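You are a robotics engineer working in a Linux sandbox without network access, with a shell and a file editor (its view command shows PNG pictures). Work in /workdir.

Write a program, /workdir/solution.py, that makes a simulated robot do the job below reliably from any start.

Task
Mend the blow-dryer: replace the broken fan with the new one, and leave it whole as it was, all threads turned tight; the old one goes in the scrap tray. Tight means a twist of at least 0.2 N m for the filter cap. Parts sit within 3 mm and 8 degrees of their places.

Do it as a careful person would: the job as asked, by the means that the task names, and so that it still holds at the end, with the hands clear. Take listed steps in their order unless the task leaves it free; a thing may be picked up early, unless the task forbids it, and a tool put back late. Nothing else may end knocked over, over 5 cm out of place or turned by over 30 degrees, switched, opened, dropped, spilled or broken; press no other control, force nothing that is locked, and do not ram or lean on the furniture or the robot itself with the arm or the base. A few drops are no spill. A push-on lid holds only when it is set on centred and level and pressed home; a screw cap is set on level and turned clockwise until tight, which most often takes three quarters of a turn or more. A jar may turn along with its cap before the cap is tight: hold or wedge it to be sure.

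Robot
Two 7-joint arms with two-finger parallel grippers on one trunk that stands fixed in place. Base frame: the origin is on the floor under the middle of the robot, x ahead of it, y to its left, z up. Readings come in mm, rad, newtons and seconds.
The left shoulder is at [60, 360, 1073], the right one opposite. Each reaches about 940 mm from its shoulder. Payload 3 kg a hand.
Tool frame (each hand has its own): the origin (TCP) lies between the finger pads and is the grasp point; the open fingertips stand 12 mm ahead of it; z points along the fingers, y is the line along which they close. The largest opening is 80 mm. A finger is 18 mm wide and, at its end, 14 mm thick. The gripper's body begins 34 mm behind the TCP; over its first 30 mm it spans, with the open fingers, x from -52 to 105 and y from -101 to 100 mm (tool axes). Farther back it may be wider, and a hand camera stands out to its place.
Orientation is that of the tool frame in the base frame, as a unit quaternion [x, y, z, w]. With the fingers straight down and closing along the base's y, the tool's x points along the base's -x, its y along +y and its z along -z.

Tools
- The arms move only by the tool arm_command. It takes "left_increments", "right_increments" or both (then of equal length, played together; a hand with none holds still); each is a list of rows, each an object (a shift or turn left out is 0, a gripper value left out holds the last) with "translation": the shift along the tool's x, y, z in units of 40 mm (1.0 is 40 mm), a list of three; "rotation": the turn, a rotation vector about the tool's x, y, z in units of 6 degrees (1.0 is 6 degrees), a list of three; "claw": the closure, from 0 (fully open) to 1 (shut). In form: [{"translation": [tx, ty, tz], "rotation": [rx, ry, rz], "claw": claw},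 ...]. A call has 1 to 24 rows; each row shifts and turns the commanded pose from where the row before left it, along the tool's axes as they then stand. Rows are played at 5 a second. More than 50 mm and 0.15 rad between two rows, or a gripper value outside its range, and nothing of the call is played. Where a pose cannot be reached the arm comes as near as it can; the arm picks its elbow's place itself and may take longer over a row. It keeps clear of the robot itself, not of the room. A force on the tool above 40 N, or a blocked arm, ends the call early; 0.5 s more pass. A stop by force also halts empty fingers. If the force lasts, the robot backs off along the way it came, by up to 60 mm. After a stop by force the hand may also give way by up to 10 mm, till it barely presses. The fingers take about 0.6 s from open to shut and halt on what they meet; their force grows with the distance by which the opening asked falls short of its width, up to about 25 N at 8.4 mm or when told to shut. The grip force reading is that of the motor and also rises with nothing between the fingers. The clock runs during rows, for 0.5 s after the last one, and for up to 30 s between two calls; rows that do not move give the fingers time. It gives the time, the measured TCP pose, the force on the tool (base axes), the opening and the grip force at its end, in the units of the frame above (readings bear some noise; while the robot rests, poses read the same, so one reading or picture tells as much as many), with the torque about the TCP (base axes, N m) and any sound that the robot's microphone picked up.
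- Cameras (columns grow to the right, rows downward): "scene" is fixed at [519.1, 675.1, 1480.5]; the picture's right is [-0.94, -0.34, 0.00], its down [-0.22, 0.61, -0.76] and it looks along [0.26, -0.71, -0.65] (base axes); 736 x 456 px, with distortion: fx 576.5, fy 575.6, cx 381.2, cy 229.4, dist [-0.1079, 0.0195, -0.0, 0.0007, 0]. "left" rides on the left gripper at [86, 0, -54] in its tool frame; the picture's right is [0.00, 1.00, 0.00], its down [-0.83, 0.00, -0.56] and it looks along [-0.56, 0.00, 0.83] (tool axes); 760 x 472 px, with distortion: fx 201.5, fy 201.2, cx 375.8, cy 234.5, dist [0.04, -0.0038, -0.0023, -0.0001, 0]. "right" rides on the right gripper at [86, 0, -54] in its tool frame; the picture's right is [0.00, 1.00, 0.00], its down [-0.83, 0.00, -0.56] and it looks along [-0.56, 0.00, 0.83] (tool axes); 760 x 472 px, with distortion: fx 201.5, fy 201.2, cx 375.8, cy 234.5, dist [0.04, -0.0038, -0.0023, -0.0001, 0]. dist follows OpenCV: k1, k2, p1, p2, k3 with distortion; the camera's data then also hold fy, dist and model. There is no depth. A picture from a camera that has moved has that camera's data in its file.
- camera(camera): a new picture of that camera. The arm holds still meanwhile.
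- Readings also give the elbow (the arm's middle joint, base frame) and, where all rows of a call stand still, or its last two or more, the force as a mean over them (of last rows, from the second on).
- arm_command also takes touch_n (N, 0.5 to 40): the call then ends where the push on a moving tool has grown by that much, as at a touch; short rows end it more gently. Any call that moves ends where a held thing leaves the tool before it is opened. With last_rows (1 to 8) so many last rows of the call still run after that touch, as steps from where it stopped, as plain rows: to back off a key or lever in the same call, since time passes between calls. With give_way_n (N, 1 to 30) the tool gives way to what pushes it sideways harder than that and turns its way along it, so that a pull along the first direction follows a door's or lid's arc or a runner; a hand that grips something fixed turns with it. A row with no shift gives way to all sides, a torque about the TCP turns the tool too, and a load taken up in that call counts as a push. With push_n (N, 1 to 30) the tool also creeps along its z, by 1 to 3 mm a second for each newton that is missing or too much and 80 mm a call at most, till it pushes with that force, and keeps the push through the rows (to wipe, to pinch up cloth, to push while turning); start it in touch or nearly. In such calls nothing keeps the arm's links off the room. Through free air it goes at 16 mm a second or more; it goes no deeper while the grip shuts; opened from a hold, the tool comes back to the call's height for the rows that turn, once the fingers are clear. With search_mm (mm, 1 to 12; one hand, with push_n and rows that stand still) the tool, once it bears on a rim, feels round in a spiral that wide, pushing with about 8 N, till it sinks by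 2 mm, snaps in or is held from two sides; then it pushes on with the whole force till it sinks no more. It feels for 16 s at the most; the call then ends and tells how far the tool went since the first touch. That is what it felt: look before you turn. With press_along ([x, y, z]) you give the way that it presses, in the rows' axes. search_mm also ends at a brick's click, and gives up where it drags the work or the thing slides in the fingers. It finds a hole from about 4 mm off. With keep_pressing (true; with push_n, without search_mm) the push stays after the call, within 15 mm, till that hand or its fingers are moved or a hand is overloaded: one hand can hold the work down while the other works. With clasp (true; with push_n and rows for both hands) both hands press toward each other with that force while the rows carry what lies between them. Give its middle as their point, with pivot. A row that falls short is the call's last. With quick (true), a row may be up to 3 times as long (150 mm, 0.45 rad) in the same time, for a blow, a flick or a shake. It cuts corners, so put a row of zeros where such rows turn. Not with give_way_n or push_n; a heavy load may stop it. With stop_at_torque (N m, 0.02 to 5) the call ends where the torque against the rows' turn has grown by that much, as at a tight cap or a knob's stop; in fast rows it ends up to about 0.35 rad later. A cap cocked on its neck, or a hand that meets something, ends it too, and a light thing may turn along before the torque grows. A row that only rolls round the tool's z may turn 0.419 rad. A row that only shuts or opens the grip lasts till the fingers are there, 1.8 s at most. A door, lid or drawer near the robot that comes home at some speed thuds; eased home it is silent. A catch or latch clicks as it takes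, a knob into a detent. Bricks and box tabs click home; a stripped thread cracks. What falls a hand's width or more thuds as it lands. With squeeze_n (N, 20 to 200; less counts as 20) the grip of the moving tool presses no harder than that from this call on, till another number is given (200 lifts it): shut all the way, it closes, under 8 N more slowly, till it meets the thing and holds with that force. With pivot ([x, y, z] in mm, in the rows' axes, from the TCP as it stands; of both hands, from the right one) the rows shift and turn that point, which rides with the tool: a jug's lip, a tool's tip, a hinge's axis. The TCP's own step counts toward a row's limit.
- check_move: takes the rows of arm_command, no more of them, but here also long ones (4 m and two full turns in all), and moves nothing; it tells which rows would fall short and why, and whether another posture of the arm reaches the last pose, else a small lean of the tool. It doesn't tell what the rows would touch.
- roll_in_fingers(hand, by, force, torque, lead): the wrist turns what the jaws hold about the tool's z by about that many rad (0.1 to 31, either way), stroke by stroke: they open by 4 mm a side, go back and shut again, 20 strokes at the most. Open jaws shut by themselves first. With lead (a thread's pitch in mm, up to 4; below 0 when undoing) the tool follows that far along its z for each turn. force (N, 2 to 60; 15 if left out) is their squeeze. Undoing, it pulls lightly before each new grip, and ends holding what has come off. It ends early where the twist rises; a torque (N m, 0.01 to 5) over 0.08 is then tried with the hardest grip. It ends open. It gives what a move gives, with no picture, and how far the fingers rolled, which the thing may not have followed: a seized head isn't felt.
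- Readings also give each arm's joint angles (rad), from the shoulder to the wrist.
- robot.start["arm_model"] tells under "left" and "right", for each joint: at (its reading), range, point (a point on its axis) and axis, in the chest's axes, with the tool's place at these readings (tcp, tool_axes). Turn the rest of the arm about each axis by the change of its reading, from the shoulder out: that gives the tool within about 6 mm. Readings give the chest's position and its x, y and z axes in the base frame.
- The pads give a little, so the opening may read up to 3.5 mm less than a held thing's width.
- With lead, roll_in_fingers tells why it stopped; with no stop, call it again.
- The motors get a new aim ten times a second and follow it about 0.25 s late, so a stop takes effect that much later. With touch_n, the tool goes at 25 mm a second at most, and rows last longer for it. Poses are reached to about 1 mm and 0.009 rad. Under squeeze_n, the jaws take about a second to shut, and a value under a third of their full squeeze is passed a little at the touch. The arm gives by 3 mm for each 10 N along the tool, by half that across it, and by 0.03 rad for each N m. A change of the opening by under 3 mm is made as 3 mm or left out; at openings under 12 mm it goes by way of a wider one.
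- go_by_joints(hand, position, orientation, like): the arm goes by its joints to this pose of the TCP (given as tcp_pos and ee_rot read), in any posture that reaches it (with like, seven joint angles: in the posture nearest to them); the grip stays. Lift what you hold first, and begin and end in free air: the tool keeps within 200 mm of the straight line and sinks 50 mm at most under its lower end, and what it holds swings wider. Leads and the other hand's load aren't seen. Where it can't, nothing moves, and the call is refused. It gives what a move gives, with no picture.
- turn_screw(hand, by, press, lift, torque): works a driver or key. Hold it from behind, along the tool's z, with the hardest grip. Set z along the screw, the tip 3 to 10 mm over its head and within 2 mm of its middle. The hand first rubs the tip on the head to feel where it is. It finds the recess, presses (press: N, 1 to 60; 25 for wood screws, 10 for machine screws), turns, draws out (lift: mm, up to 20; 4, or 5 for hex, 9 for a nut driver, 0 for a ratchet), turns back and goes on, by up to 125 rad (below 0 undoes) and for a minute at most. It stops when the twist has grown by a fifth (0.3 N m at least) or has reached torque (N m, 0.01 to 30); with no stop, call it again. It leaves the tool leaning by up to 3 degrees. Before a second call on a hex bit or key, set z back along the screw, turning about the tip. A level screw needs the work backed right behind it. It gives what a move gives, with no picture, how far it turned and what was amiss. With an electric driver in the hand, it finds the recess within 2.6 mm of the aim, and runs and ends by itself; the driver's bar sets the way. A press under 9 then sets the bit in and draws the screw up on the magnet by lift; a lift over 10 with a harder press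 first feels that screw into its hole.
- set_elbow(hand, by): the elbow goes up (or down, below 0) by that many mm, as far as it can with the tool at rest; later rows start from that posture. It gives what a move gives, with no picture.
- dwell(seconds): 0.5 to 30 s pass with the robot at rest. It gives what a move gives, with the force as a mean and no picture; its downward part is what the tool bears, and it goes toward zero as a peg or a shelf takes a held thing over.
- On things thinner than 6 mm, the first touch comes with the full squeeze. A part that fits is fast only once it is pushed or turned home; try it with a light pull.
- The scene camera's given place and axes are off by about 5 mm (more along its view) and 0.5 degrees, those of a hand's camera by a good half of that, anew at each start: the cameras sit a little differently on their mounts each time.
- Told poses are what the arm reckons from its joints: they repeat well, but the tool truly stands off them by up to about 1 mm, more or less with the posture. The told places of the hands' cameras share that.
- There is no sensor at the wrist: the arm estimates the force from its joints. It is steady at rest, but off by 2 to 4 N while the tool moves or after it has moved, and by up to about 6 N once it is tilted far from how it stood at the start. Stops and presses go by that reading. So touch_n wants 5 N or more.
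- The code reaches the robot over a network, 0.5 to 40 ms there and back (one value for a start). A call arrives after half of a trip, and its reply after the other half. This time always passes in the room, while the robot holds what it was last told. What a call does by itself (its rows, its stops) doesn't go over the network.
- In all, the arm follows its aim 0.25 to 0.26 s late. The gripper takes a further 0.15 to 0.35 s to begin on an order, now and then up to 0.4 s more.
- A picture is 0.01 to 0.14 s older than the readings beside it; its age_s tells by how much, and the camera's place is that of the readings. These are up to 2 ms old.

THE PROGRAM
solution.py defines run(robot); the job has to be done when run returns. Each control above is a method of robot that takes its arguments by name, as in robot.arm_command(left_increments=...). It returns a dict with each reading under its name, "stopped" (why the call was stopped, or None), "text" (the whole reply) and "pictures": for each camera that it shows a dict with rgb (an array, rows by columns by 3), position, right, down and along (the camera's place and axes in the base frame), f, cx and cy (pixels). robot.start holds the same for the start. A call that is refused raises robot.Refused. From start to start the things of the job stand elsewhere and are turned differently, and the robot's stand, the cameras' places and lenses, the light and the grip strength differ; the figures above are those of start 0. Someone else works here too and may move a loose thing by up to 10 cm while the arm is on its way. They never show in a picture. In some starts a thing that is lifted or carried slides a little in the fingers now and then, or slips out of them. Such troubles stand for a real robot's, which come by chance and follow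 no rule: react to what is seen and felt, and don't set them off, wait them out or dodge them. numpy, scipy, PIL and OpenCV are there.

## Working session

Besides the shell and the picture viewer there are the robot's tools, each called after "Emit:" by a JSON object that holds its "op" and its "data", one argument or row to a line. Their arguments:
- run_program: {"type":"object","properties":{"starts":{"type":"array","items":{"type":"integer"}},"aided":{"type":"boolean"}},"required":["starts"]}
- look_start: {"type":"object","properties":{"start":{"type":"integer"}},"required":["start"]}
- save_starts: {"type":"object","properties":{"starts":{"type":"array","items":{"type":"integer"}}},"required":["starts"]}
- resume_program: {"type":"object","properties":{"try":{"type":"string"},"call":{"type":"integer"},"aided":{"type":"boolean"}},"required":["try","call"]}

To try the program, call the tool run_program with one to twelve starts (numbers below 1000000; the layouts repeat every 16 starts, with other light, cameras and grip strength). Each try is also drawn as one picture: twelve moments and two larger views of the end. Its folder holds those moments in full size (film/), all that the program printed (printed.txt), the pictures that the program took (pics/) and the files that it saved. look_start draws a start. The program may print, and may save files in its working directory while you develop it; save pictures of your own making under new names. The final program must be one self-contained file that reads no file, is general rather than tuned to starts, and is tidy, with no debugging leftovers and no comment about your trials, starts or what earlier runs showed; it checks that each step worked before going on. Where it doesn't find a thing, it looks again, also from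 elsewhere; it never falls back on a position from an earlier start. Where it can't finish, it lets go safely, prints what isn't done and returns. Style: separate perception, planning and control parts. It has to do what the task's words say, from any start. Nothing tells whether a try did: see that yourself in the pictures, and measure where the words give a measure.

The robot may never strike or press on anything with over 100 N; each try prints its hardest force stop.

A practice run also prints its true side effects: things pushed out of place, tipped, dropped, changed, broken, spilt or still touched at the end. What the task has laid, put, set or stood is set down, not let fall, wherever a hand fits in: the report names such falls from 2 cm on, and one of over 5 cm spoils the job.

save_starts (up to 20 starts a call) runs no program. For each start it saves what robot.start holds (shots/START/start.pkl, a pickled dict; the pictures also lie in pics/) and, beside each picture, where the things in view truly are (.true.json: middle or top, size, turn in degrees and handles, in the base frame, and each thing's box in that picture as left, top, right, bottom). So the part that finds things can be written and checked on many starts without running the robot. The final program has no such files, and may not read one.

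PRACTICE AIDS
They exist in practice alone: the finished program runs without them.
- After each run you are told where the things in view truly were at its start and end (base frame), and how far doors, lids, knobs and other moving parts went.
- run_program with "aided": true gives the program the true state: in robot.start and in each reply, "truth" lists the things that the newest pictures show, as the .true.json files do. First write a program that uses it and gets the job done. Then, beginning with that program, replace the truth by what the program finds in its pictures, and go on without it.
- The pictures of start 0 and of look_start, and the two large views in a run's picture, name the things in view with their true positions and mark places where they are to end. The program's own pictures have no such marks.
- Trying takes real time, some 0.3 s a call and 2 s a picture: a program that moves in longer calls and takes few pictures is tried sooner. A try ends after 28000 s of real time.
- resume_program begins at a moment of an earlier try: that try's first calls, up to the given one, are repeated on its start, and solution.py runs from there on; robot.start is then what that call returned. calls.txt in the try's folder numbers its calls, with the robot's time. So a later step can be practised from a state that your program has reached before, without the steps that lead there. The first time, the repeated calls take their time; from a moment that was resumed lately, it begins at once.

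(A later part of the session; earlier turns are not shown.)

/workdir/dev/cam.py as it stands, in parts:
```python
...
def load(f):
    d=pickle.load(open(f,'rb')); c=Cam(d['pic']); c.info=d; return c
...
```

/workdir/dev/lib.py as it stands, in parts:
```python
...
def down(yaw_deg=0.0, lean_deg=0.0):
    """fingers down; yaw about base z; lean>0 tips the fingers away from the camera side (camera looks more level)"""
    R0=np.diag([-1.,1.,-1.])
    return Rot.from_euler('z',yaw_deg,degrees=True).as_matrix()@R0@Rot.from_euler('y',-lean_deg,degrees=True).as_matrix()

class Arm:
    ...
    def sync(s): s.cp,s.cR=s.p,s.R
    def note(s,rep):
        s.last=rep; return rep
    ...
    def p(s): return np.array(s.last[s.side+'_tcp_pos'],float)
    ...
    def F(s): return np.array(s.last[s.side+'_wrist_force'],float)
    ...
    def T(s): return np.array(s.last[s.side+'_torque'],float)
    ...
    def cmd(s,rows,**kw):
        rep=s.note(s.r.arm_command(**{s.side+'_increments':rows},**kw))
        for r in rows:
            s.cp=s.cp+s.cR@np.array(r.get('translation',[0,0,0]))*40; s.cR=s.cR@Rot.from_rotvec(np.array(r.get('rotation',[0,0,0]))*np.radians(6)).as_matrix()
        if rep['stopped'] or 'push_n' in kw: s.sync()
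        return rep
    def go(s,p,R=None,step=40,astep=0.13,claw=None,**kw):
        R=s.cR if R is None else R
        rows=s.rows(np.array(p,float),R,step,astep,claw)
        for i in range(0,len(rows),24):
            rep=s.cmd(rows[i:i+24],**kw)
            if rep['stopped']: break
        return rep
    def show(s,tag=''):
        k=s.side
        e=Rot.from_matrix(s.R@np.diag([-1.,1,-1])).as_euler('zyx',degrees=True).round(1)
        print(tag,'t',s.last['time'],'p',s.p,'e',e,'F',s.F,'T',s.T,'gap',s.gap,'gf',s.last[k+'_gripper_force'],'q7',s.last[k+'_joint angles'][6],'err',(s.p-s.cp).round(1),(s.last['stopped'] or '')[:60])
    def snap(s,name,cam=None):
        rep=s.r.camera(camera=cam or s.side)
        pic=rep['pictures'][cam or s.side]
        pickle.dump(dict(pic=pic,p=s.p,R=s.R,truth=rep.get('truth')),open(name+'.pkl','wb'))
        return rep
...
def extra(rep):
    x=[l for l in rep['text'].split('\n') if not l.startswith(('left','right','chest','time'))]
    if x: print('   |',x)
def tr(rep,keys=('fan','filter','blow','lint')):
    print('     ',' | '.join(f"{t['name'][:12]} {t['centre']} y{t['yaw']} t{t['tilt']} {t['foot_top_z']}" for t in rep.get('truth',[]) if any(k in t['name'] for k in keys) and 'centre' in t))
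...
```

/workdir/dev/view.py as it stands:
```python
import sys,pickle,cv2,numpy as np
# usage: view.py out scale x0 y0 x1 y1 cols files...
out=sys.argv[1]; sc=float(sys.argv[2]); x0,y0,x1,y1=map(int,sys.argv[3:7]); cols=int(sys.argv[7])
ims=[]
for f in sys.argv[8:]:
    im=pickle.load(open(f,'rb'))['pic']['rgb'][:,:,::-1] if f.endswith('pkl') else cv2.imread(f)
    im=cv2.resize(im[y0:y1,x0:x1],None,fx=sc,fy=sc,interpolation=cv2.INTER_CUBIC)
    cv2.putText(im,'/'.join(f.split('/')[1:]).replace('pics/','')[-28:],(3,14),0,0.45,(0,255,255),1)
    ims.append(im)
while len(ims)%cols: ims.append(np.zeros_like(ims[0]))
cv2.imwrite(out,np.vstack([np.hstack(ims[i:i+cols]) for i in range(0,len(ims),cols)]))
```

```bash
cd /workdir; d=$(ls -d runs/* | tail -1); python3 dev/view.py dev/v.png 2 240 170 520 350 3 $d/{f1,f2,f3}.pkl; tail -1 $d/calls.txt; cat $d/printed.txt | cut -c1-160
```

```text
121 196.0 s camera
 t 158.7 p [778.4 112.1 949.3] e [-0.2 -0.3 -0. ] F [-0.7 -0.6  0.5] T [-0.09  0.11  0.24] gap 80.0 gf 0.0 q7 0.461 err [-0.1  0.1 -0.7] 
 t 161.5 p [661.7 148.8 798.6] e [-0.2 -0.3  0.1] F [-1.6  0.8  2.1] T [-0.39 -0.18  0.01] gap 40.0 gf 0.0 q7 0.571 err [ 0.7 -0.2 -1.4] 
 t 162.8 p [662.  148.5 765.6] e [-0.2 -0.3 -0. ] F [-1.9 -0.1  3. ] T [ 0.   -0.1  -0.07] gap 40.0 gf 0.0 q7 0.602 err [ 1.  -0.5  0.1] 
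 t 163.9 p [662.  148.5 765.6] e [-0.2 -0.3 -0. ] F [-1.9  0.1  2.8] T [-0.03 -0.11 -0.07] gap 13.0 gf 25.0 q7 0.602 err [ 1.  -0.5  0.1] 
      new fan [661.0, 149.0, 752.0] y-91.0 t0 [740.0, 764.0]
 t 167.8 p [778.8 111.3 926.3] e [-0.2 -0.3 -0.2] F [-1.9  1.1  1.8] T [-0.38  0.   -0.01] gap 13.0 gf 24.9 q7 0.468 err [ 0.3 -0.7  1.3] 
      new fan [777.0, 111.0, 913.0] y-91.0 t0 [901.0, 925.0] | blow-dryer b [800.0, 158.0, 813.0] y-25.0 t0 [740.0, 886.0]
[3, 0] t 169.0 p [781.4 112.2 915.1] e [-0.2 -0.2 -0.2] F [-1.2  0.2  2.2] T [-0.23  0.1   0.  ] gap 13.0 gf 25.1 q7 0.464 err [-0.1  0.2 -0.9] 
 t 170.6 p [781.8 112.4 910.7] e [-0.2 -0.2 -0.2] F [-0.8  0.2  1.3] T [-0.17 -0.02  0.08] gap 13.0 gf 25.2 q7 0.464 err [0. 0. 0.] stopped in row 6 (left hand)
      new fan [780.0, 112.0, 897.0] y-91.0 t0 [885.0, 909.0] | blow-dryer b [800.0, 158.0, 813.0] y-25.0 t0 [740.0, 886.0]
   | ["stopped in row 6 (left hand): the force on the tool changed by as much as was asked; the commanded pose now lies on the row's line, as far along as the t
[0, 2.5] t 172.2 p [778.  114.6 915.9] e [ 0.2 -0.1  0.2] F [-0.9 -0.7  0.2] T [ 0.09 -0.22  0.  ] gap 13.0 gf 24.9 q7 0.473 err [-0.5  0.1 -0.1] 
 t 173.7 p [778.3 114.6 911.6] e [ 0.2 -0.1  0.1] F [-0.6 -0.6  2.4] T [0.01 0.12 0.07] gap 13.0 gf 25.0 q7 0.473 err [0. 0. 0.] stopped in row 5 (left hand): t
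      new fan [777.0, 115.0, 898.0] y-90.0 t0 [886.0, 910.0] | blow-dryer b [800.0, 158.0, 813.0] y-25.0 t0 [740.0, 886.0]
   | ["stopped in row 5 (left hand): the force on the tool changed by as much as was asked; the commanded pose now lies on the row's line, as far along as the t
[-2, 0] t 175.3 p [776.4 112.2 916.5] e [-0.3 -0.1  0.1] F [-0.6 -0.3  0.2] T [ 0.01  0.04 -0.09] gap 13.0 gf 25.3 q7 0.468 err [-0.1  0.2  0.5] 
 t 176.8 p [776.7 111.3 911.6] e [-0.2 -0.1  0.1] F [-1.  -0.7  2. ] T [-0.13  0.02 -0.16] gap 13.0 gf 24.8 q7 0.469 err [0. 0. 0.] stopped in row 5 (left hand)
      new fan [775.0, 112.0, 898.0] y-91.0 t0 [886.0, 910.0] | blow-dryer b [800.0, 158.0, 813.0] y-25.0 t0 [740.0, 886.0]
   | ["stopped in row 5 (left hand): the force on the tool changed by as much as was asked; the commanded pose now lies on the row's line, as far along as the t
[0, -1.5] t 178.4 p [779.1 111.1 915.9] e [ 0.3  0.3 -0.1] F [-1.7 -0.7  1.4] T [ 0.05 -0.24 -0.04] gap 13.0 gf 25.0 q7 0.469 err [ 0.6  0.6 -0.1] 
 t 181.2 p [779.2 111.  897.8] e [ 0.2  0.3 -0.1] F [ 1.1 -0.7  3.9] T [-0.09 -0.14  0.24] gap 13.0 gf 25.1 q7 0.473 err [0. 0. 0.] stopped in row 11 (left hand
      new fan [778.0, 111.0, 885.0] y-90.0 t1 [872.0, 897.0] | blow-dryer b [800.0, 157.0, 813.0] y-25.0 t0 [740.0, 886.0]
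   | ["stopped in row 11 (left hand): the force on the tool changed by as much as was asked; the commanded pose now lies on the row's line, as far along as the 
[1, 0] t 183.4 p [779.5 112.  916.9] e [-0.3 -0.2  0.1] F [-2.2  0.5  0.5] T [-0.11 -0.09 -0.07] gap 13.0 gf 25.0 q7 0.463 err [0.  0.  0.9] 
 t 186.3 p [779.5 112.  897.9] e [-0.3 -0.1  0.1] F [-1.3 -0.1  2.4] T [-0.31 -0.06  0.16] gap 13.0 gf 24.7 q7 0.464 err [0. 0. 0.] stopped in row 12 (left hand
      new fan [778.0, 112.0, 884.0] y-91.0 t0 [872.0, 897.0] | blow-dryer b [800.0, 158.0, 813.0] y-25.0 t0 [740.0, 886.0]
   | ["stopped in row 12 (left hand): the force on the tool changed by as much as was asked; the commanded pose now lies on the row's line, as far along as the 
[0, 0] t 188.5 p [778.6 111.5 915.7] e [ 0.3 -0.1  0.1] F [-1.2 -0.3  2. ] T [-0.04 -0.12 -0.06] gap 13.0 gf 24.9 q7 0.469 err [ 0.1 -0.5 -0.3] 
 t 191.7 p [779.1 111.7 897.9] e [ 0.3 -0.1  0.1] F [-0.4 -0.6  2. ] T [0.05 0.03 0.11] gap 13.0 gf 25.2 q7 0.471 err [0. 0. 0.] stopped in row 12 (left hand): 
      new fan [778.0, 112.0, 884.0] y-90.0 t0 [872.0, 896.0] | blow-dryer b [800.0, 158.0, 813.0] y-25.0 t0 [740.0, 886.0]
   | ["stopped in row 12 (left hand): the force on the tool changed by as much as was asked; the commanded pose now lies on the row's line, as far along as the 
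 t 192.3 p [778.7 112.4 897.8] e [ 0.2 -0.2  0. ] F [-0.1 -1.5  3.4] T [-0.02  0.02  0.12] gap 13.0 gf 24.9 q7 0.471 err [-0.4  0.7  0.9] 
      new fan [777.0, 113.0, 884.0] y-90.0 t0 [872.0, 896.0] | blow-dryer b [800.0, 158.0, 813.0] y-25.0 t0 [740.0, 886.0]
 t 193.1 p [778.9 112.2 897.7] e [ 0.3 -0.2  0. ] F [-0.4 -0.9  5. ] T [0.04 0.04 0.07] gap 13.0 gf 25.6 q7 0.471 err [-0.2  0.5  1.8] 
      new fan [778.0, 112.0, 884.0] y-90.0 t0 [872.0, 896.0] | blow-dryer b [800.0, 158.0, 813.0] y-25.0 t0 [740.0, 886.0]
 t 193.8 p [779.1 111.9 897.6] e [ 0.3 -0.2  0. ] F [-1.3 -0.4  6.6] T [0.07 0.06 0.07] gap 13.0 gf 25.4 q7 0.471 err [0.  0.2 2.7] 
      new fan [778.0, 112.0, 884.0] y-90.0 t0 [872.0, 896.0] | blow-dryer b [800.0, 158.0, 813.0] y-25.0 t0 [740.0, 886.0]
 t 194.6 p [779.  112.  897.6] e [ 0.3 -0.2  0. ] F [-1.3 -0.8  7.6] T [-0.03  0.1   0.05] gap 13.0 gf 24.4 q7 0.471 err [-0.1  0.3  3.7] 
      new fan [778.0, 112.0, 884.0] y-90.0 t0 [872.0, 896.0] | blow-dryer b [800.0, 158.0, 813.0] y-25.0 t0 [740.0, 886.0]
 t 195.3 p [779.  111.9 897.6] e [ 0.3 -0.3  0.1] F [-0.5  0.   9.2] T [-0.02  0.1   0.05] gap 13.0 gf 25.0 q7 0.473 err [-0.1  0.2  4.7] 
      new fan [778.0, 112.0, 884.0] y-90.0 t0 [872.0, 896.0] | blow-dryer b [800.0, 158.0, 813.0] y-25.0 t0 [740.0, 886.0]
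 t 196.0 p [779.1 112.  897.6] e [ 0.2 -0.3  0. ] F [-1.5 -1.2 10.7] T [-0.06  0.11  0.06] gap 13.0 gf 25.3 q7 0.469 err [0.  0.3 5.7] 
      new fan [778.0, 112.0, 884.0] y-90.0 t0 [872.0, 896.0] | blow-dryer b [800.0, 158.0, 813.0] y-25.0 t0 [740.0, 886.0]
```

View /workdir/dev/v.png

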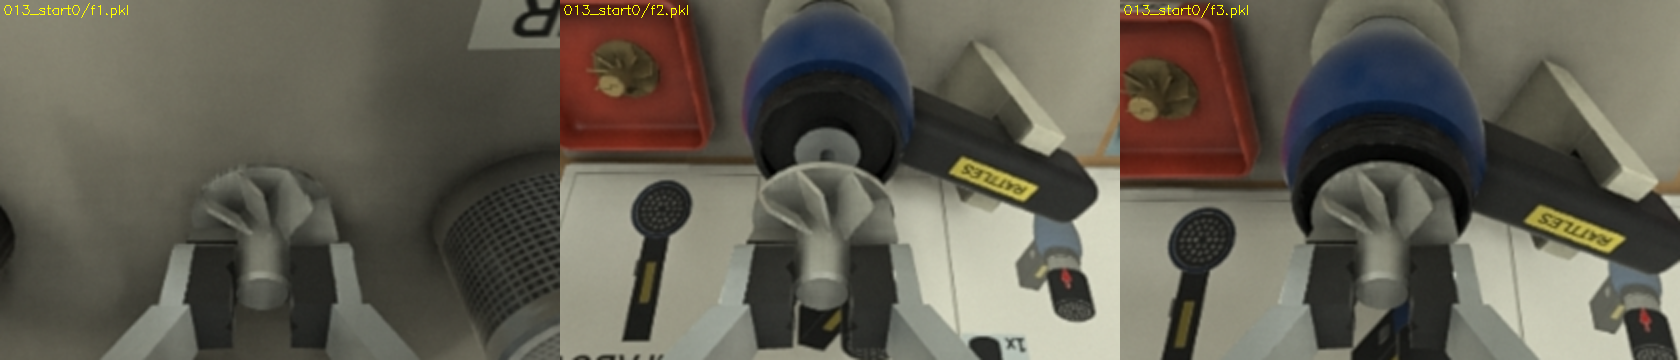

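```bash
cd /workdir; python3 - <<'E'
s=open('dev/lib.py').read()
s=s.replace("('left','right','chest','time')","('left','right','chest','time','stopped in row')")
open('dev/lib.py','w').write(s)
E
cat > dev/x3.py <<'E'
def run(robot):
    L=Arm(robot,'left'); R=Arm(robot,'right')
    c=np.array([778.5,112.,0]); Z=np.array([0,0,1.])
    for i in range(8):
        rep=L.go(L.cp-1.5*Z); L.show(); tr(rep,('new',)); extra(rep)
        if L.F[2]>24 or 'heard' in rep: break
    L.go(L.cp+15*Z,claw=0.5); L.go(L.cp+30*Z,claw=0); L.show(); L.cp=L.p;  tr(L.snap('f3'),('new',))
    L.go(c+950*Z); L.go([661,219,950],down(0)); L.go([661,219,800],claw=0.15); L.go([661,219,768]); L.cmd([{'claw':1}]); L.show()
    L.go([661,219,950]); L.go(c+950*Z); tr(L.snap('b0'),('lint',))
    for off in ([3,0],[0,2],[-1.5,0],[0,0]):
        o=np.r_[off,0]
        L.cp=L.p
        L.go(c+o+(930 if L.p[2]>930 else 912)*Z,down(0),step=10); L.show(str(off))
        rep=L.go(c+o+885*Z,step=3,touch_n=5); L.show(); tr(rep,('lint','blow')); extra(rep)
        if off!=[0,0]: L.go(L.p*[1,1,0]+max(912,L.p[2]+3)*Z,step=5)
    for i in range(4):
        rep=L.go(L.cp-1.5*Z); L.show(); tr(rep,('lint',)); extra(rep)
    L.cmd([{'claw':0}]); L.go(c+950*Z); L.cp=L.p; tr(L.snap('b1'),('lint',))
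    L.go([660,50,950],down(0)); L.go([660,50,810]); L.go([660,50,777]); L.cmd([{'claw':1}]); L.show()
    L.go([660,50,960]); L.go(c+960*Z); L.show(); tr(L.snap('c0'),('filter',))
E
cat dev/lib.py dev/x3.py > solution.py
```

```text
(no output)
```

Emit:
{"op": "resume_program", "data": {
  "try": "013_start0",
  "call": 121,
  "aided": true
}}

```text
start 0: the program ran to its end; ended at 237 s after 40 calls; force stops 0; side effects: sd cover is still touched; picture: runs/014_start0/film.png
truly, at the start (base frame, mm): new fan middle [661.0, 149.0, 752.0], turned -91.0 degrees; filter cap middle [778.0, 112.0, 884.0], turned -25.0 degrees; scrap tray top [808.0, -18.0, 744.0], turned -90.0 degrees; cord inlet middle [646.0, 355.0, 750.0], turned -90.0 degrees; little pot middle [663.0, -156.0, 753.0], turned -90.0 degrees; capacitor middle [638.0, 435.0, 750.0], turned -90.0 degrees; little pot middle [663.0, -236.0, 753.0], turned -90.0 degrees; little funnel middle [753.0, -116.0, 762.0], turned -90.0 degrees; square lotion bottle middle [758.0, -183.0, 779.0], turned -82.0 degrees; switch block middle [646.0, 506.0, 750.0], turned -90.0 degrees
truly, at the end (base frame, mm): lint basket middle [779.0, 113.0, 883.0], turned -25.0 degrees; filter cap middle [778.0, 113.0, 950.0], turned -27.0 degrees; broken fan middle [809.0, -17.0, 756.0], turned -55.0 degrees; scrap tray top [808.0, -18.0, 744.0], turned -90.0 degrees; blow-dryer body middle [800.0, 158.0, 813.0], turned -25.0 degrees; dryer repair leaflet middle [985.0, 125.0, 873.0], turned -91.0 degrees; scrap tray middle [808.0, -18.0, 753.0], turned -90.0 degrees; little funnel middle [753.0, -116.0, 762.0], turned -90.0 degrees; square shampoo bottle middle [840.0, -119.0, 779.0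], turned -82.0 degrees; little pot middle [663.0, -236.0, 753.0], turned -90.0 degrees; little pot middle [663.0, -156.0, 753.0], turned -90.0 degrees; cord inlet middle [646.0, 355.0, 750.0], turned -90.0 degrees; square lotion bottle middle [758.0, -183.0, 779.0], turned -82.0 degrees; top shell middle [780.0, 398.0, 763.0], turned -90.0 degrees; pot lid middle [663.0, -406.0, 746.0], turned -90.0 degrees; square spray bottle middle [838.0, -183.0, 779.0], turned -82.0 degrees
3 -0.04] gap 45.4 gf 24.7 q7 0.454 err [ 0.5  0.5 -0.2] 
 t 216.7 p [779.1 114.2 911.3] e [ 0.1 -0.2  0. ] F [-0.4 -0.2  1.8] T [-0.14 -0.02  0.  ] gap 45.4 gf 25.6 q7 0.454 err [0. 0. 0.] stopped in row 2 (left hand): the force on the tool changed 
      lint basket [780.0, 115.0, 903.0] y-24.0 t0 [883.0, 922.0] | blow-dryer b [799.0, 158.0, 813.0] y-26.0 t0 [740.0, 886.0]
[-1.5, 0] t 218.1 p [777.1 112.4 911.3] e [-0.3  0.3 -0.2] F [0.6 0.7 0.8] T [-0.02 -0.02 -0.02] gap 45.4 gf 25.0 q7 0.445 err [ 0.1  0.4 -0.7] 
 t 220.3 p [777.1 111.7 892.4] e [-0.3  0.3 -0.2] F [-0.9 -0.5  1. ] T [-0.04 -0.21  0.06] gap 45.4 gf 24.9 q7 0.447 err [0. 0. 0.] stopped in row 8 (left hand): the force on the tool changed 
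      lint basket [778.0, 112.0, 883.0] y-25.0 t0 [864.0, 903.0] | blow-dryer b [799.0, 158.0, 813.0] y-26.0 t0 [740.0, 886.0]
[0, 0] t 222.3 p [778.6 111.7 912.2] e [0.1 0.  0.5] F [-1.  -0.4 -0.5] T [-0.08 -0.17 -0.05] gap 45.4 gf 25.2 q7 0.456 err [ 0.1 -0.3  0.2] 
 t 224.1 p [777.8 111.4 900.4] e [0.1 0.  0.5] F [-1.   0.   0.4] T [-0.17  0.   -0.17] gap 45.4 gf 25.1 q7 0.459 err [0. 0. 0.] stopped in row 6 (left hand): the force on the tool changed 
      lint basket [779.0, 112.0, 892.0] y-24.0 t0 [872.0, 911.0] | blow-dryer b [800.0, 158.0, 813.0] y-25.0 t0 [740.0, 886.0]
 t 224.8 p [778.7 111.4 900.5] e [0.1 0.1 0.3] F [-2.3 -1.   2.8] T [-0.06  0.05 -0.01] gap 45.4 gf 24.4 q7 0.457 err [0.9 0.  1.6] 
      lint basket [780.0, 112.0, 892.0] y-24.0 t0 [872.0, 911.0]
 t 225.5 p [778.6 111.3 900.4] e [0.1 0.1 0.3] F [-2.8 -0.5  5.6] T [-0.04  0.11  0.  ] gap 45.4 gf 25.3 q7 0.457 err [ 0.8 -0.1  3. ] 
      lint basket [780.0, 112.0, 892.0] y-24.0 t0 [872.0, 911.0]
 t 226.2 p [778.5 111.2 900.1] e [0.1 0.1 0.3] F [-2.7 -0.5  6.8] T [0.02 0.12 0.02] gap 45.4 gf 25.0 q7 0.457 err [ 0.7 -0.2  4.2] 
      lint basket [780.0, 112.0, 891.0] y-24.0 t1 [872.0, 911.0]
 t 226.9 p [778.2 112.  894.7] e [0.1 0.  0.3] F [-1.8 -1.   1. ] T [ 0.09 -0.17 -0.16] gap 45.4 gf 25.6 q7 0.457 err [0.4 0.6 0.3] 
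      lint basket [779.0, 112.0, 886.0] y-24.0 t1 [866.0, 906.0]
      lint basket [779.0, 113.0, 883.0] y-25.0 t0 [864.0, 903.0]
 t 234.3 p [661.   49.7 776.8] e [ 0.2 -0.1 -0.3] F [-0.2 -0.1  0.9] T [-0.3  -0.03 -0.02] gap 58.5 gf 24.7 q7 0.672 err [ 1.  -0.3 -0.2] 
 t 237.1 p [778.7 112.3 960.6] e [ 0.1 -0.1 -0.3] F [-0.3 -0.1  1.6] T [-0.08  0.12  0.05] gap 58.5 gf 24.5 q7 0.431 err [0.2 0.3 0.6] 
      filter cap [778.0, 113.0, 950.0] y-27.0 t0 [924.0, 976.0]
```

```bash
cd /workdir; d=$(ls -d runs/* | tail -1); tail -1 $d/calls.txt; cat $d/printed.txt | cut -c1-140
```

```text
161 237.1 s camera
 t 196.7 p [779.4 111.9 897.6] e [ 0.3 -0.3  0.1] F [-1.4  0.4 12.4] T [-0.01  0.12  0.04] gap 13.0 gf 24.6 q7 0.473 err [ 0.1 -0.1  1.4] 
      new fan [778.0, 112.0, 884.0] y-90.0 t0 [872.0, 896.0]
 t 197.4 p [779.6 111.9 897.6] e [ 0.3 -0.3 -0.2] F [-2.1  0.4 15.7] T [-0.05  0.01  0.05] gap 13.0 gf 25.2 q7 0.469 err [ 0.3 -0.1  2.9] 
      new fan [778.0, 112.0, 884.0] y-90.0 t0 [872.0, 896.0]
 t 198.1 p [779.6 112.  897.5] e [ 0.3 -0.3 -0.3] F [-1.9 -0.3 16.7] T [-0.07 -0.01  0.05] gap 13.0 gf 24.6 q7 0.469 err [0.3 0.  4.3] 
      new fan [778.0, 112.0, 884.0] y-90.0 t0 [872.0, 896.0]
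 t 198.8 p [779.8 111.6 896.3] e [ 0.3 -0.3 -0.3] F [-1.8 -1.3 18.3] T [-0.03  0.14  0.08] gap 13.2 gf 24.7 q7 0.469 err [ 0.5 -0.4  4.6] 
      new fan [778.0, 112.0, 883.0] y-90.0 t0 [871.0, 895.0]
   | ['heard: snap']
 t 201.2 p [779.  112.1 931.1] e [ 0.3 -0.2 -0.2] F [ 0.3 -0.8  1.1] T [ 0.04  0.03 -0.06] gap 80.0 gf 0.1 q7 0.463 err [-0.3  0.1 -5.6] 
      new fan [778.0, 112.0, 883.0] y-90.0 t0 [871.0, 895.0]
 t 208.3 p [660.  218.2 768. ] e [ 0.1  0.3 -0.2] F [0.4 0.4 0.8] T [0.04 0.02 0.1 ] gap 45.4 gf 25.1 q7 0.45 err [-1.  -0.8  0. ] 
      lint basket [780.0, 111.0, 941.0] y-24.0 t0 [921.0, 960.0]
[3, 0] t 212.2 p [781.  112.7 931.1] e [ 0.1  0.2 -0.2] F [ 0.   1.1 -0.4] T [-0.22 -0.12  0.15] gap 45.4 gf 24.9 q7 0.447 err [-0.5  0.7  1
 t 214.3 p [781.1 112.4 911.3] e [ 0.1  0.3 -0.2] F [-0.1  0.4  2.2] T [-0.3   0.1   0.06] gap 45.4 gf 24.6 q7 0.45 err [0. 0. 0.] stopped i
      lint basket [782.0, 113.0, 902.0] y-24.0 t0 [883.0, 922.0] | blow-dryer b [799.0, 158.0, 813.0] y-26.0 t0 [740.0, 886.0]
[0, 2] t 215.7 p [779.  114.5 911.8] e [ 0.1 -0.2  0. ] F [-0.4 -0.7  1.4] T [-0.12 -0.23 -0.04] gap 45.4 gf 24.7 q7 0.454 err [ 0.5  0.5 -0
 t 216.7 p [779.1 114.2 911.3] e [ 0.1 -0.2  0. ] F [-0.4 -0.2  1.8] T [-0.14 -0.02  0.  ] gap 45.4 gf 25.6 q7 0.454 err [0. 0. 0.] stopped 
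      lint basket [780.0, 115.0, 903.0] y-24.0 t0 [883.0, 922.0] | blow-dryer b [799.0, 158.0, 813.0] y-26.0 t0 [740.0, 886.0]
[-1.5, 0] t 218.1 p [777.1 112.4 911.3] e [-0.3  0.3 -0.2] F [0.6 0.7 0.8] T [-0.02 -0.02 -0.02] gap 45.4 gf 25.0 q7 0.445 err [ 0.1  0.4 -0
 t 220.3 p [777.1 111.7 892.4] e [-0.3  0.3 -0.2] F [-0.9 -0.5  1. ] T [-0.04 -0.21  0.06] gap 45.4 gf 24.9 q7 0.447 err [0. 0. 0.] stopped 
      lint basket [778.0, 112.0, 883.0] y-25.0 t0 [864.0, 903.0] | blow-dryer b [799.0, 158.0, 813.0] y-26.0 t0 [740.0, 886.0]
[0, 0] t 222.3 p [778.6 111.7 912.2] e [0.1 0.  0.5] F [-1.  -0.4 -0.5] T [-0.08 -0.17 -0.05] gap 45.4 gf 25.2 q7 0.456 err [ 0.1 -0.3  0.2]
 t 224.1 p [777.8 111.4 900.4] e [0.1 0.  0.5] F [-1.   0.   0.4] T [-0.17  0.   -0.17] gap 45.4 gf 25.1 q7 0.459 err [0. 0. 0.] stopped in 
      lint basket [779.0, 112.0, 892.0] y-24.0 t0 [872.0, 911.0] | blow-dryer b [800.0, 158.0, 813.0] y-25.0 t0 [740.0, 886.0]
 t 224.8 p [778.7 111.4 900.5] e [0.1 0.1 0.3] F [-2.3 -1.   2.8] T [-0.06  0.05 -0.01] gap 45.4 gf 24.4 q7 0.457 err [0.9 0.  1.6] 
      lint basket [780.0, 112.0, 892.0] y-24.0 t0 [872.0, 911.0]
 t 225.5 p [778.6 111.3 900.4] e [0.1 0.1 0.3] F [-2.8 -0.5  5.6] T [-0.04  0.11  0.  ] gap 45.4 gf 25.3 q7 0.457 err [ 0.8 -0.1  3. ] 
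      lint basket [780.0, 112.0, 892.0] y-24.0 t0 [872.0, 911.0]
 t 226.2 p [778.5 111.2 900.1] e [0.1 0.1 0.3] F [-2.7 -0.5  6.8] T [0.02 0.12 0.02] gap 45.4 gf 25.0 q7 0.457 err [ 0.7 -0.2  4.2] 
      lint basket [780.0, 112.0, 891.0] y-24.0 t1 [872.0, 911.0]
 t 226.9 p [778.2 112.  894.7] e [0.1 0.  0.3] F [-1.8 -1.   1. ] T [ 0.09 -0.17 -0.16] gap 45.4 gf 25.6 q7 0.457 err [0.4 0.6 0.3] 
      lint basket [779.0, 112.0, 886.0] y-24.0 t1 [866.0, 906.0]
      lint basket [779.0, 113.0, 883.0] y-25.0 t0 [864.0, 903.0]
 t 234.3 p [661.   49.7 776.8] e [ 0.2 -0.1 -0.3] F [-0.2 -0.1  0.9] T [-0.3  -0.03 -0.02] gap 58.5 gf 24.7 q7 0.672 err [ 1.  -0.3 -0.2] 
 t 237.1 p [778.7 112.3 960.6] e [ 0.1 -0.1 -0.3] F [-0.3 -0.1  1.6] T [-0.08  0.12  0.05] gap 58.5 gf 24.5 q7 0.431 err [0.2 0.3 0.6] 
      filter cap [778.0, 113.0, 950.0] y-27.0 t0 [924.0, 976.0]
```

```bash
cd /workdir; cat > dev/x3.py <<'E'
def run(robot):
    L=Arm(robot,'left'); R=Arm(robot,'right')
    c=np.array([778.7,112.4,0]); Z=np.array([0,0,1.])
    for off in ([4,0],[0,2.5],[-1.5,0],[0,0]):
        o=np.r_[off,0]
        L.go(c+o+(945 if L.p[2]>935 else 915)*Z,down(0),step=10); L.show(str(off))
        rep=L.go(c+o+890*Z,step=4,touch_n=5); L.show(); tr(rep,('filter','blow')); extra(rep)
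        if off!=[0,0]: L.go(L.p*[1,1,0]+max(915,L.p[2]+4)*Z,step=5)
    for i in range(3):
        rep=L.note(robot.roll_in_fingers(hand='left',by=16,force=25,torque=0.4,lead=3)); L.show('roll'); extra(rep); tr(rep,('filter','blow'))
        if rep['stopped']: break
    L.sync(); L.cmd([{'claw':1}]); L.show(); 
    for i in range(10):
        rep=L.cmd([{'rotation':[0,0,0.25]},{},{}]); L.show(); tr(rep,('filter','blow')); extra(rep)
        if abs(L.T[2])>0.6: break
    L.cmd([{'claw':0}]); L.go(c+960*Z); tr(L.snap('c1'),('filter','blow'))
E
cat dev/lib.py dev/x3.py > solution.py
```

```text
(no output)
```

Emit:
{"op": "resume_program", "data": {
  "try": "014_start0",
  "call": 161,
  "aided": true
}}

```text
start 0: the program ran to its end; ended at 306 s after 18 calls; force stops 0; side effects: none; picture: runs/015_start0/film.png
truly, at the start (base frame, mm): new fan middle [661.0, 149.0, 752.0], turned -91.0 degrees; filter cap middle [778.0, 112.0, 884.0], turned -25.0 degrees; scrap tray top [808.0, -18.0, 744.0], turned -90.0 degrees; cord inlet middle [646.0, 355.0, 750.0], turned -90.0 degrees; little pot middle [663.0, -156.0, 753.0], turned -90.0 degrees; capacitor middle [638.0, 435.0, 750.0], turned -90.0 degrees; little pot middle [663.0, -236.0, 753.0], turned -90.0 degrees; little funnel middle [753.0, -116.0, 762.0], turned -90.0 degrees; square lotion bottle middle [758.0, -183.0, 779.0], turned -82.0 degrees; switch block middle [646.0, 506.0, 750.0], turned -90.0 degrees
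truly, at the end (base frame, mm): lint basket middle [778.0, 113.0, 883.0], turned -25.0 degrees; filter cap middle [778.0, 113.0, 884.0], turned -27.0 degrees; broken fan middle [809.0, -17.0, 756.0], turned -55.0 degrees; scrap tray top [808.0, -18.0, 744.0], turned -90.0 degrees; blow-dryer body middle [800.0, 158.0, 813.0], turned -26.0 degrees; dryer repair leaflet middle [985.0, 125.0, 873.0], turned -91.0 degrees; scrap tray middle [808.0, -18.0, 753.0], turned -90.0 degrees; little funnel middle [753.0, -116.0, 762.0], turned -90.0 degrees; square shampoo bottle middle [840.0, -119.0, 779.0], turned -82.0 degrees; little pot middle [663.0, -236.0, 753.0], turned -90.0 degrees; little pot middle [663.0, -156.0, 753.0], turned -90.0 degrees; cord inlet middle [646.0, 355.0, 750.0], turned -90.0 degrees; square lotion bottle middle [758.0, -183.0, 779.0], turned -82.0 degrees; top shell middle [780.0, 398.0, 763.0], turned -90.0 degrees; square spray bottle middle [838.0, -183.0, 779.0], turned -82.0 degrees; pot lid middle [663.0, -406.0, 746.0], turned -90.0 degrees
  -0.3 -0. ] F [-0.8  1.   1.8] T [-0.15  0.17 -0.11] gap 58.5 gf 24.6 q7 0.435 err [0. 0. 0.] stopped in row 5 (left hand): the force on the tool changed 
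      filter cap [778.0, 116.0, 896.0] y-27.0 t0 [870.0, 922.0] | blow-dryer b [800.0, 158.0, 813.0] y-25.0 t0 [740.0, 886.0]
[-1.5, 0] t 245.6 p [776.8 112.7 914.7] e [-0.5  0.2 -0.2] F [ 0.   0.8 -0.5] T [-0.1   0.13 -0.14] gap 58.5 gf 24.7 q7 0.426 err [-0.4  0.3 -0.3] 
 t 247.0 p [777.3 112.8 906.8] e [-0.3  0.  -0.2] F [ 0.1 -0.7  0.7] T [ 0.04 -0.01  0.02] gap 58.5 gf 24.8 q7 0.428 err [0. 0. 0.] stopped in row 5 (left hand): the force on the tool changed 
      filter cap [776.0, 113.0, 896.0] y-27.0 t0 [870.0, 922.0] | blow-dryer b [800.0, 158.0, 813.0] y-25.0 t0 [740.0, 886.0]
[0, 0] t 248.6 p [777.7 112.3 914.9] e [0.1 0.2 0.2] F [-0.6 -1.1  0.3] T [-0.01  0.09 -0.06] gap 58.5 gf 24.7 q7 0.436 err [-1.  -0.1 -0.1] 
 t 250.4 p [778.3 112.2 901.3] e [ 0.1  0.1 -0.1] F [0.  0.  0.7] T [-0.16 -0.01 -0.06] gap 58.5 gf 25.2 q7 0.435 err [0. 0. 0.] stopped in row 6 (left hand): the force on the tool changed 
      filter cap [777.0, 113.0, 890.0] y-27.0 t0 [864.0, 916.0] | blow-dryer b [799.0, 159.0, 813.0] y-25.0 t0 [740.0, 886.0]
roll t 299.7 p [777.1 111.7 895.3] e [-1.366e+02  1.000e-01  8.000e-01] F [-1.2  0.9  1.8] T [-0.23  0.06 -0.09] gap 73.6 gf 0.0 q7 -1.878 err [-1.2 -0.5 -6. ] the twist at the wrist rose to the torque asked for
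   | ['fingers rolled: 12.706', 'strokes: 6', 'stopped: the twist at the wrist rose to the torque asked for']
      filter cap [778.0, 113.0, 884.0] y-26.0 t0 [858.0, 910.0] | blow-dryer b [799.0, 159.0, 813.0] y-25.0 t0 [740.0, 886.0]
 t 301.3 p [777.1 111.7 895.3] e [-1.366e+02  1.000e-01  7.000e-01] F [-1.2  0.9  1.9] T [-0.25  0.03 -0.07] gap 58.6 gf 25.1 q7 -1.88 err [0. 0. 0.] 
 t 302.4 p [776.9 111.7 895.3] e [-1.375e+02  1.000e-01  7.000e-01] F [-1.6  0.7  2.2] T [-0.11  0.11  0.23] gap 58.6 gf 25.0 q7 -1.894 err [-0.2  0.   0. ] 
      filter cap [778.0, 113.0, 884.0] y-27.0 t0 [858.0, 910.0] | blow-dryer b [800.0, 158.0, 813.0] y-26.0 t0 [740.0, 886.0]
 t 303.5 p [776.6 112.  895.4] e [-1.378e+02 -1.000e-01  7.000e-01] F [-3.   0.8  2.1] T [-0.12  0.11  0.82] gap 58.6 gf 25.1 q7 -1.897 err [-0.5  0.3  0.1] 
      filter cap [777.0, 113.0, 884.0] y-27.0 t0 [858.0, 910.0] | blow-dryer b [800.0, 158.0, 813.0] y-26.0 t0 [740.0, 886.0]
      filter cap [778.0, 113.0, 884.0] y-27.0 t0 [858.0, 910.0] | blow-dryer b [800.0, 158.0, 813.0] y-26.0 t0 [740.0, 886.0]
```

```bash
cd /workdir; d=$(ls -d runs/* | tail -1); tail -1 $d/calls.txt; cat $d/printed.txt | cut -c1-190 | head -24
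```

```text
179 305.7 s camera
[4, 0] t 238.0 p [782.8 112.6 944.7] e [ 0.1 -0.1  0.2] F [ 0.4 -0.1  1.9] T [-0.18  0.08 -0.05] gap 58.5 gf 25.0 q7 0.433 err [ 0.1  0.2 -0.3] 
 t 240.9 p [782.8 111.9 907.2] e [0.1 0.  0.2] F [-0.1  1.1  2. ] T [-0.22  0.16 -0.15] gap 58.5 gf 25.2 q7 0.436 err [0. 0. 0.] stopped in row 12 (left hand): the force on the tool changed
      filter cap [782.0, 113.0, 896.0] y-27.0 t1 [870.0, 923.0] | blow-dryer b [800.0, 158.0, 813.0] y-25.0 t0 [740.0, 886.0]
[0, 2.5] t 242.5 p [778.5 115.7 914.5] e [0.1 0.  0.2] F [0.1 0.5 1.9] T [-0.14 -0.05 -0.07] gap 58.5 gf 25.1 q7 0.436 err [-0.2  0.8 -0.5] 
 t 244.0 p [779.1 115.  907.1] e [ 0.  -0.3 -0. ] F [-0.8  1.   1.8] T [-0.15  0.17 -0.11] gap 58.5 gf 24.6 q7 0.435 err [0. 0. 0.] stopped in row 5 (left hand): the force on the tool change
      filter cap [778.0, 116.0, 896.0] y-27.0 t0 [870.0, 922.0] | blow-dryer b [800.0, 158.0, 813.0] y-25.0 t0 [740.0, 886.0]
[-1.5, 0] t 245.6 p [776.8 112.7 914.7] e [-0.5  0.2 -0.2] F [ 0.   0.8 -0.5] T [-0.1   0.13 -0.14] gap 58.5 gf 24.7 q7 0.426 err [-0.4  0.3 -0.3] 
 t 247.0 p [777.3 112.8 906.8] e [-0.3  0.  -0.2] F [ 0.1 -0.7  0.7] T [ 0.04 -0.01  0.02] gap 58.5 gf 24.8 q7 0.428 err [0. 0. 0.] stopped in row 5 (left hand): the force on the tool change
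      filter cap [776.0, 113.0, 896.0] y-27.0 t0 [870.0, 922.0] | blow-dryer b [800.0, 158.0, 813.0] y-25.0 t0 [740.0, 886.0]
[0, 0] t 248.6 p [777.7 112.3 914.9] e [0.1 0.2 0.2] F [-0.6 -1.1  0.3] T [-0.01  0.09 -0.06] gap 58.5 gf 24.7 q7 0.436 err [-1.  -0.1 -0.1] 
 t 250.4 p [778.3 112.2 901.3] e [ 0.1  0.1 -0.1] F [0.  0.  0.7] T [-0.16 -0.01 -0.06] gap 58.5 gf 25.2 q7 0.435 err [0. 0. 0.] stopped in row 6 (left hand): the force on the tool changed 
      filter cap [777.0, 113.0, 890.0] y-27.0 t0 [864.0, 916.0] | blow-dryer b [799.0, 159.0, 813.0] y-25.0 t0 [740.0, 886.0]
roll t 299.7 p [777.1 111.7 895.3] e [-1.366e+02  1.000e-01  8.000e-01] F [-1.2  0.9  1.8] T [-0.23  0.06 -0.09] gap 73.6 gf 0.0 q7 -1.878 err [-1.2 -0.5 -6. ] the twist at the wrist rose to
   | ['fingers rolled: 12.706', 'strokes: 6', 'stopped: the twist at the wrist rose to the torque asked for']
      filter cap [778.0, 113.0, 884.0] y-26.0 t0 [858.0, 910.0] | blow-dryer b [799.0, 159.0, 813.0] y-25.0 t0 [740.0, 886.0]
 t 301.3 p [777.1 111.7 895.3] e [-1.366e+02  1.000e-01  7.000e-01] F [-1.2  0.9  1.9] T [-0.25  0.03 -0.07] gap 58.6 gf 25.1 q7 -1.88 err [0. 0. 0.] 
 t 302.4 p [776.9 111.7 895.3] e [-1.375e+02  1.000e-01  7.000e-01] F [-1.6  0.7  2.2] T [-0.11  0.11  0.23] gap 58.6 gf 25.0 q7 -1.894 err [-0.2  0.   0. ] 
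      filter cap [778.0, 113.0, 884.0] y-27.0 t0 [858.0, 910.0] | blow-dryer b [800.0, 158.0, 813.0] y-26.0 t0 [740.0, 886.0]
 t 303.5 p [776.6 112.  895.4] e [-1.378e+02 -1.000e-01  7.000e-01] F [-3.   0.8  2.1] T [-0.12  0.11  0.82] gap 58.6 gf 25.1 q7 -1.897 err [-0.5  0.3  0.1] 
      filter cap [777.0, 113.0, 884.0] y-27.0 t0 [858.0, 910.0] | blow-dryer b [800.0, 158.0, 813.0] y-26.0 t0 [740.0, 886.0]
      filter cap [778.0, 113.0, 884.0] y-27.0 t0 [858.0, 910.0] | blow-dryer b [800.0, 158.0, 813.0] y-26.0 t0 [740.0, 886.0]
```

```bash
cd /workdir
python3 - <<'E'
import pickle,cv2,numpy as np
ims=[]
for s in (0,1,5):
    st=pickle.load(open(f'shots/{s}/start.pkl','rb'))
    for c in ('left','right'):
        p=st['pictures'][c]; print(s,c,p['f'],p['cx'],p['cy'],p['dist'])
    p=st['pictures']['left']['rgb']
    a=np.hstack([p[280:400,190:310],p[280:400,430:550]])
    ims.append(cv2.resize((255*(a[:,:,::-1]/255.)**0.7).astype(np.uint8),None,fx=3.5,fy=3.5,interpolation=cv2.INTER_CUBIC))
p=pickle.load(open('runs/003_start0/fan2.pkl','rb'))['pic']['rgb']; a=np.hstack([p[280:400,190:310],p[280:400,430:550]])
ims.append(cv2.resize((255*(a[:,:,::-1]/255.)**0.7).astype(np.uint8),None,fx=3.5,fy=3.5,interpolation=cv2.INTER_CUBIC))
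cv2.imwrite('dev/v.png',np.vstack([np.hstack(ims[:2]),np.hstack(ims[2:])]))
E
```

```text
0 left 201.5 375.8 234.5 [ 0.04   -0.0038 -0.0023 -0.0001  0.    ]
0 right 201.5 375.8 234.5 [ 0.04   -0.0038 -0.0023 -0.0001  0.    ]
1 left 201.5 375.8 234.5 [ 0.04   -0.0038 -0.0023 -0.0001  0.    ]
1 right 201.5 375.8 234.5 [ 0.04   -0.0038 -0.0023 -0.0001  0.    ]
5 left 201.5 375.8 234.5 [ 0.04   -0.0038 -0.0023 -0.0001  0.    ]
5 right 201.5 375.8 234.5 [ 0.04   -0.0038 -0.0023 -0.0001  0.    ]
```

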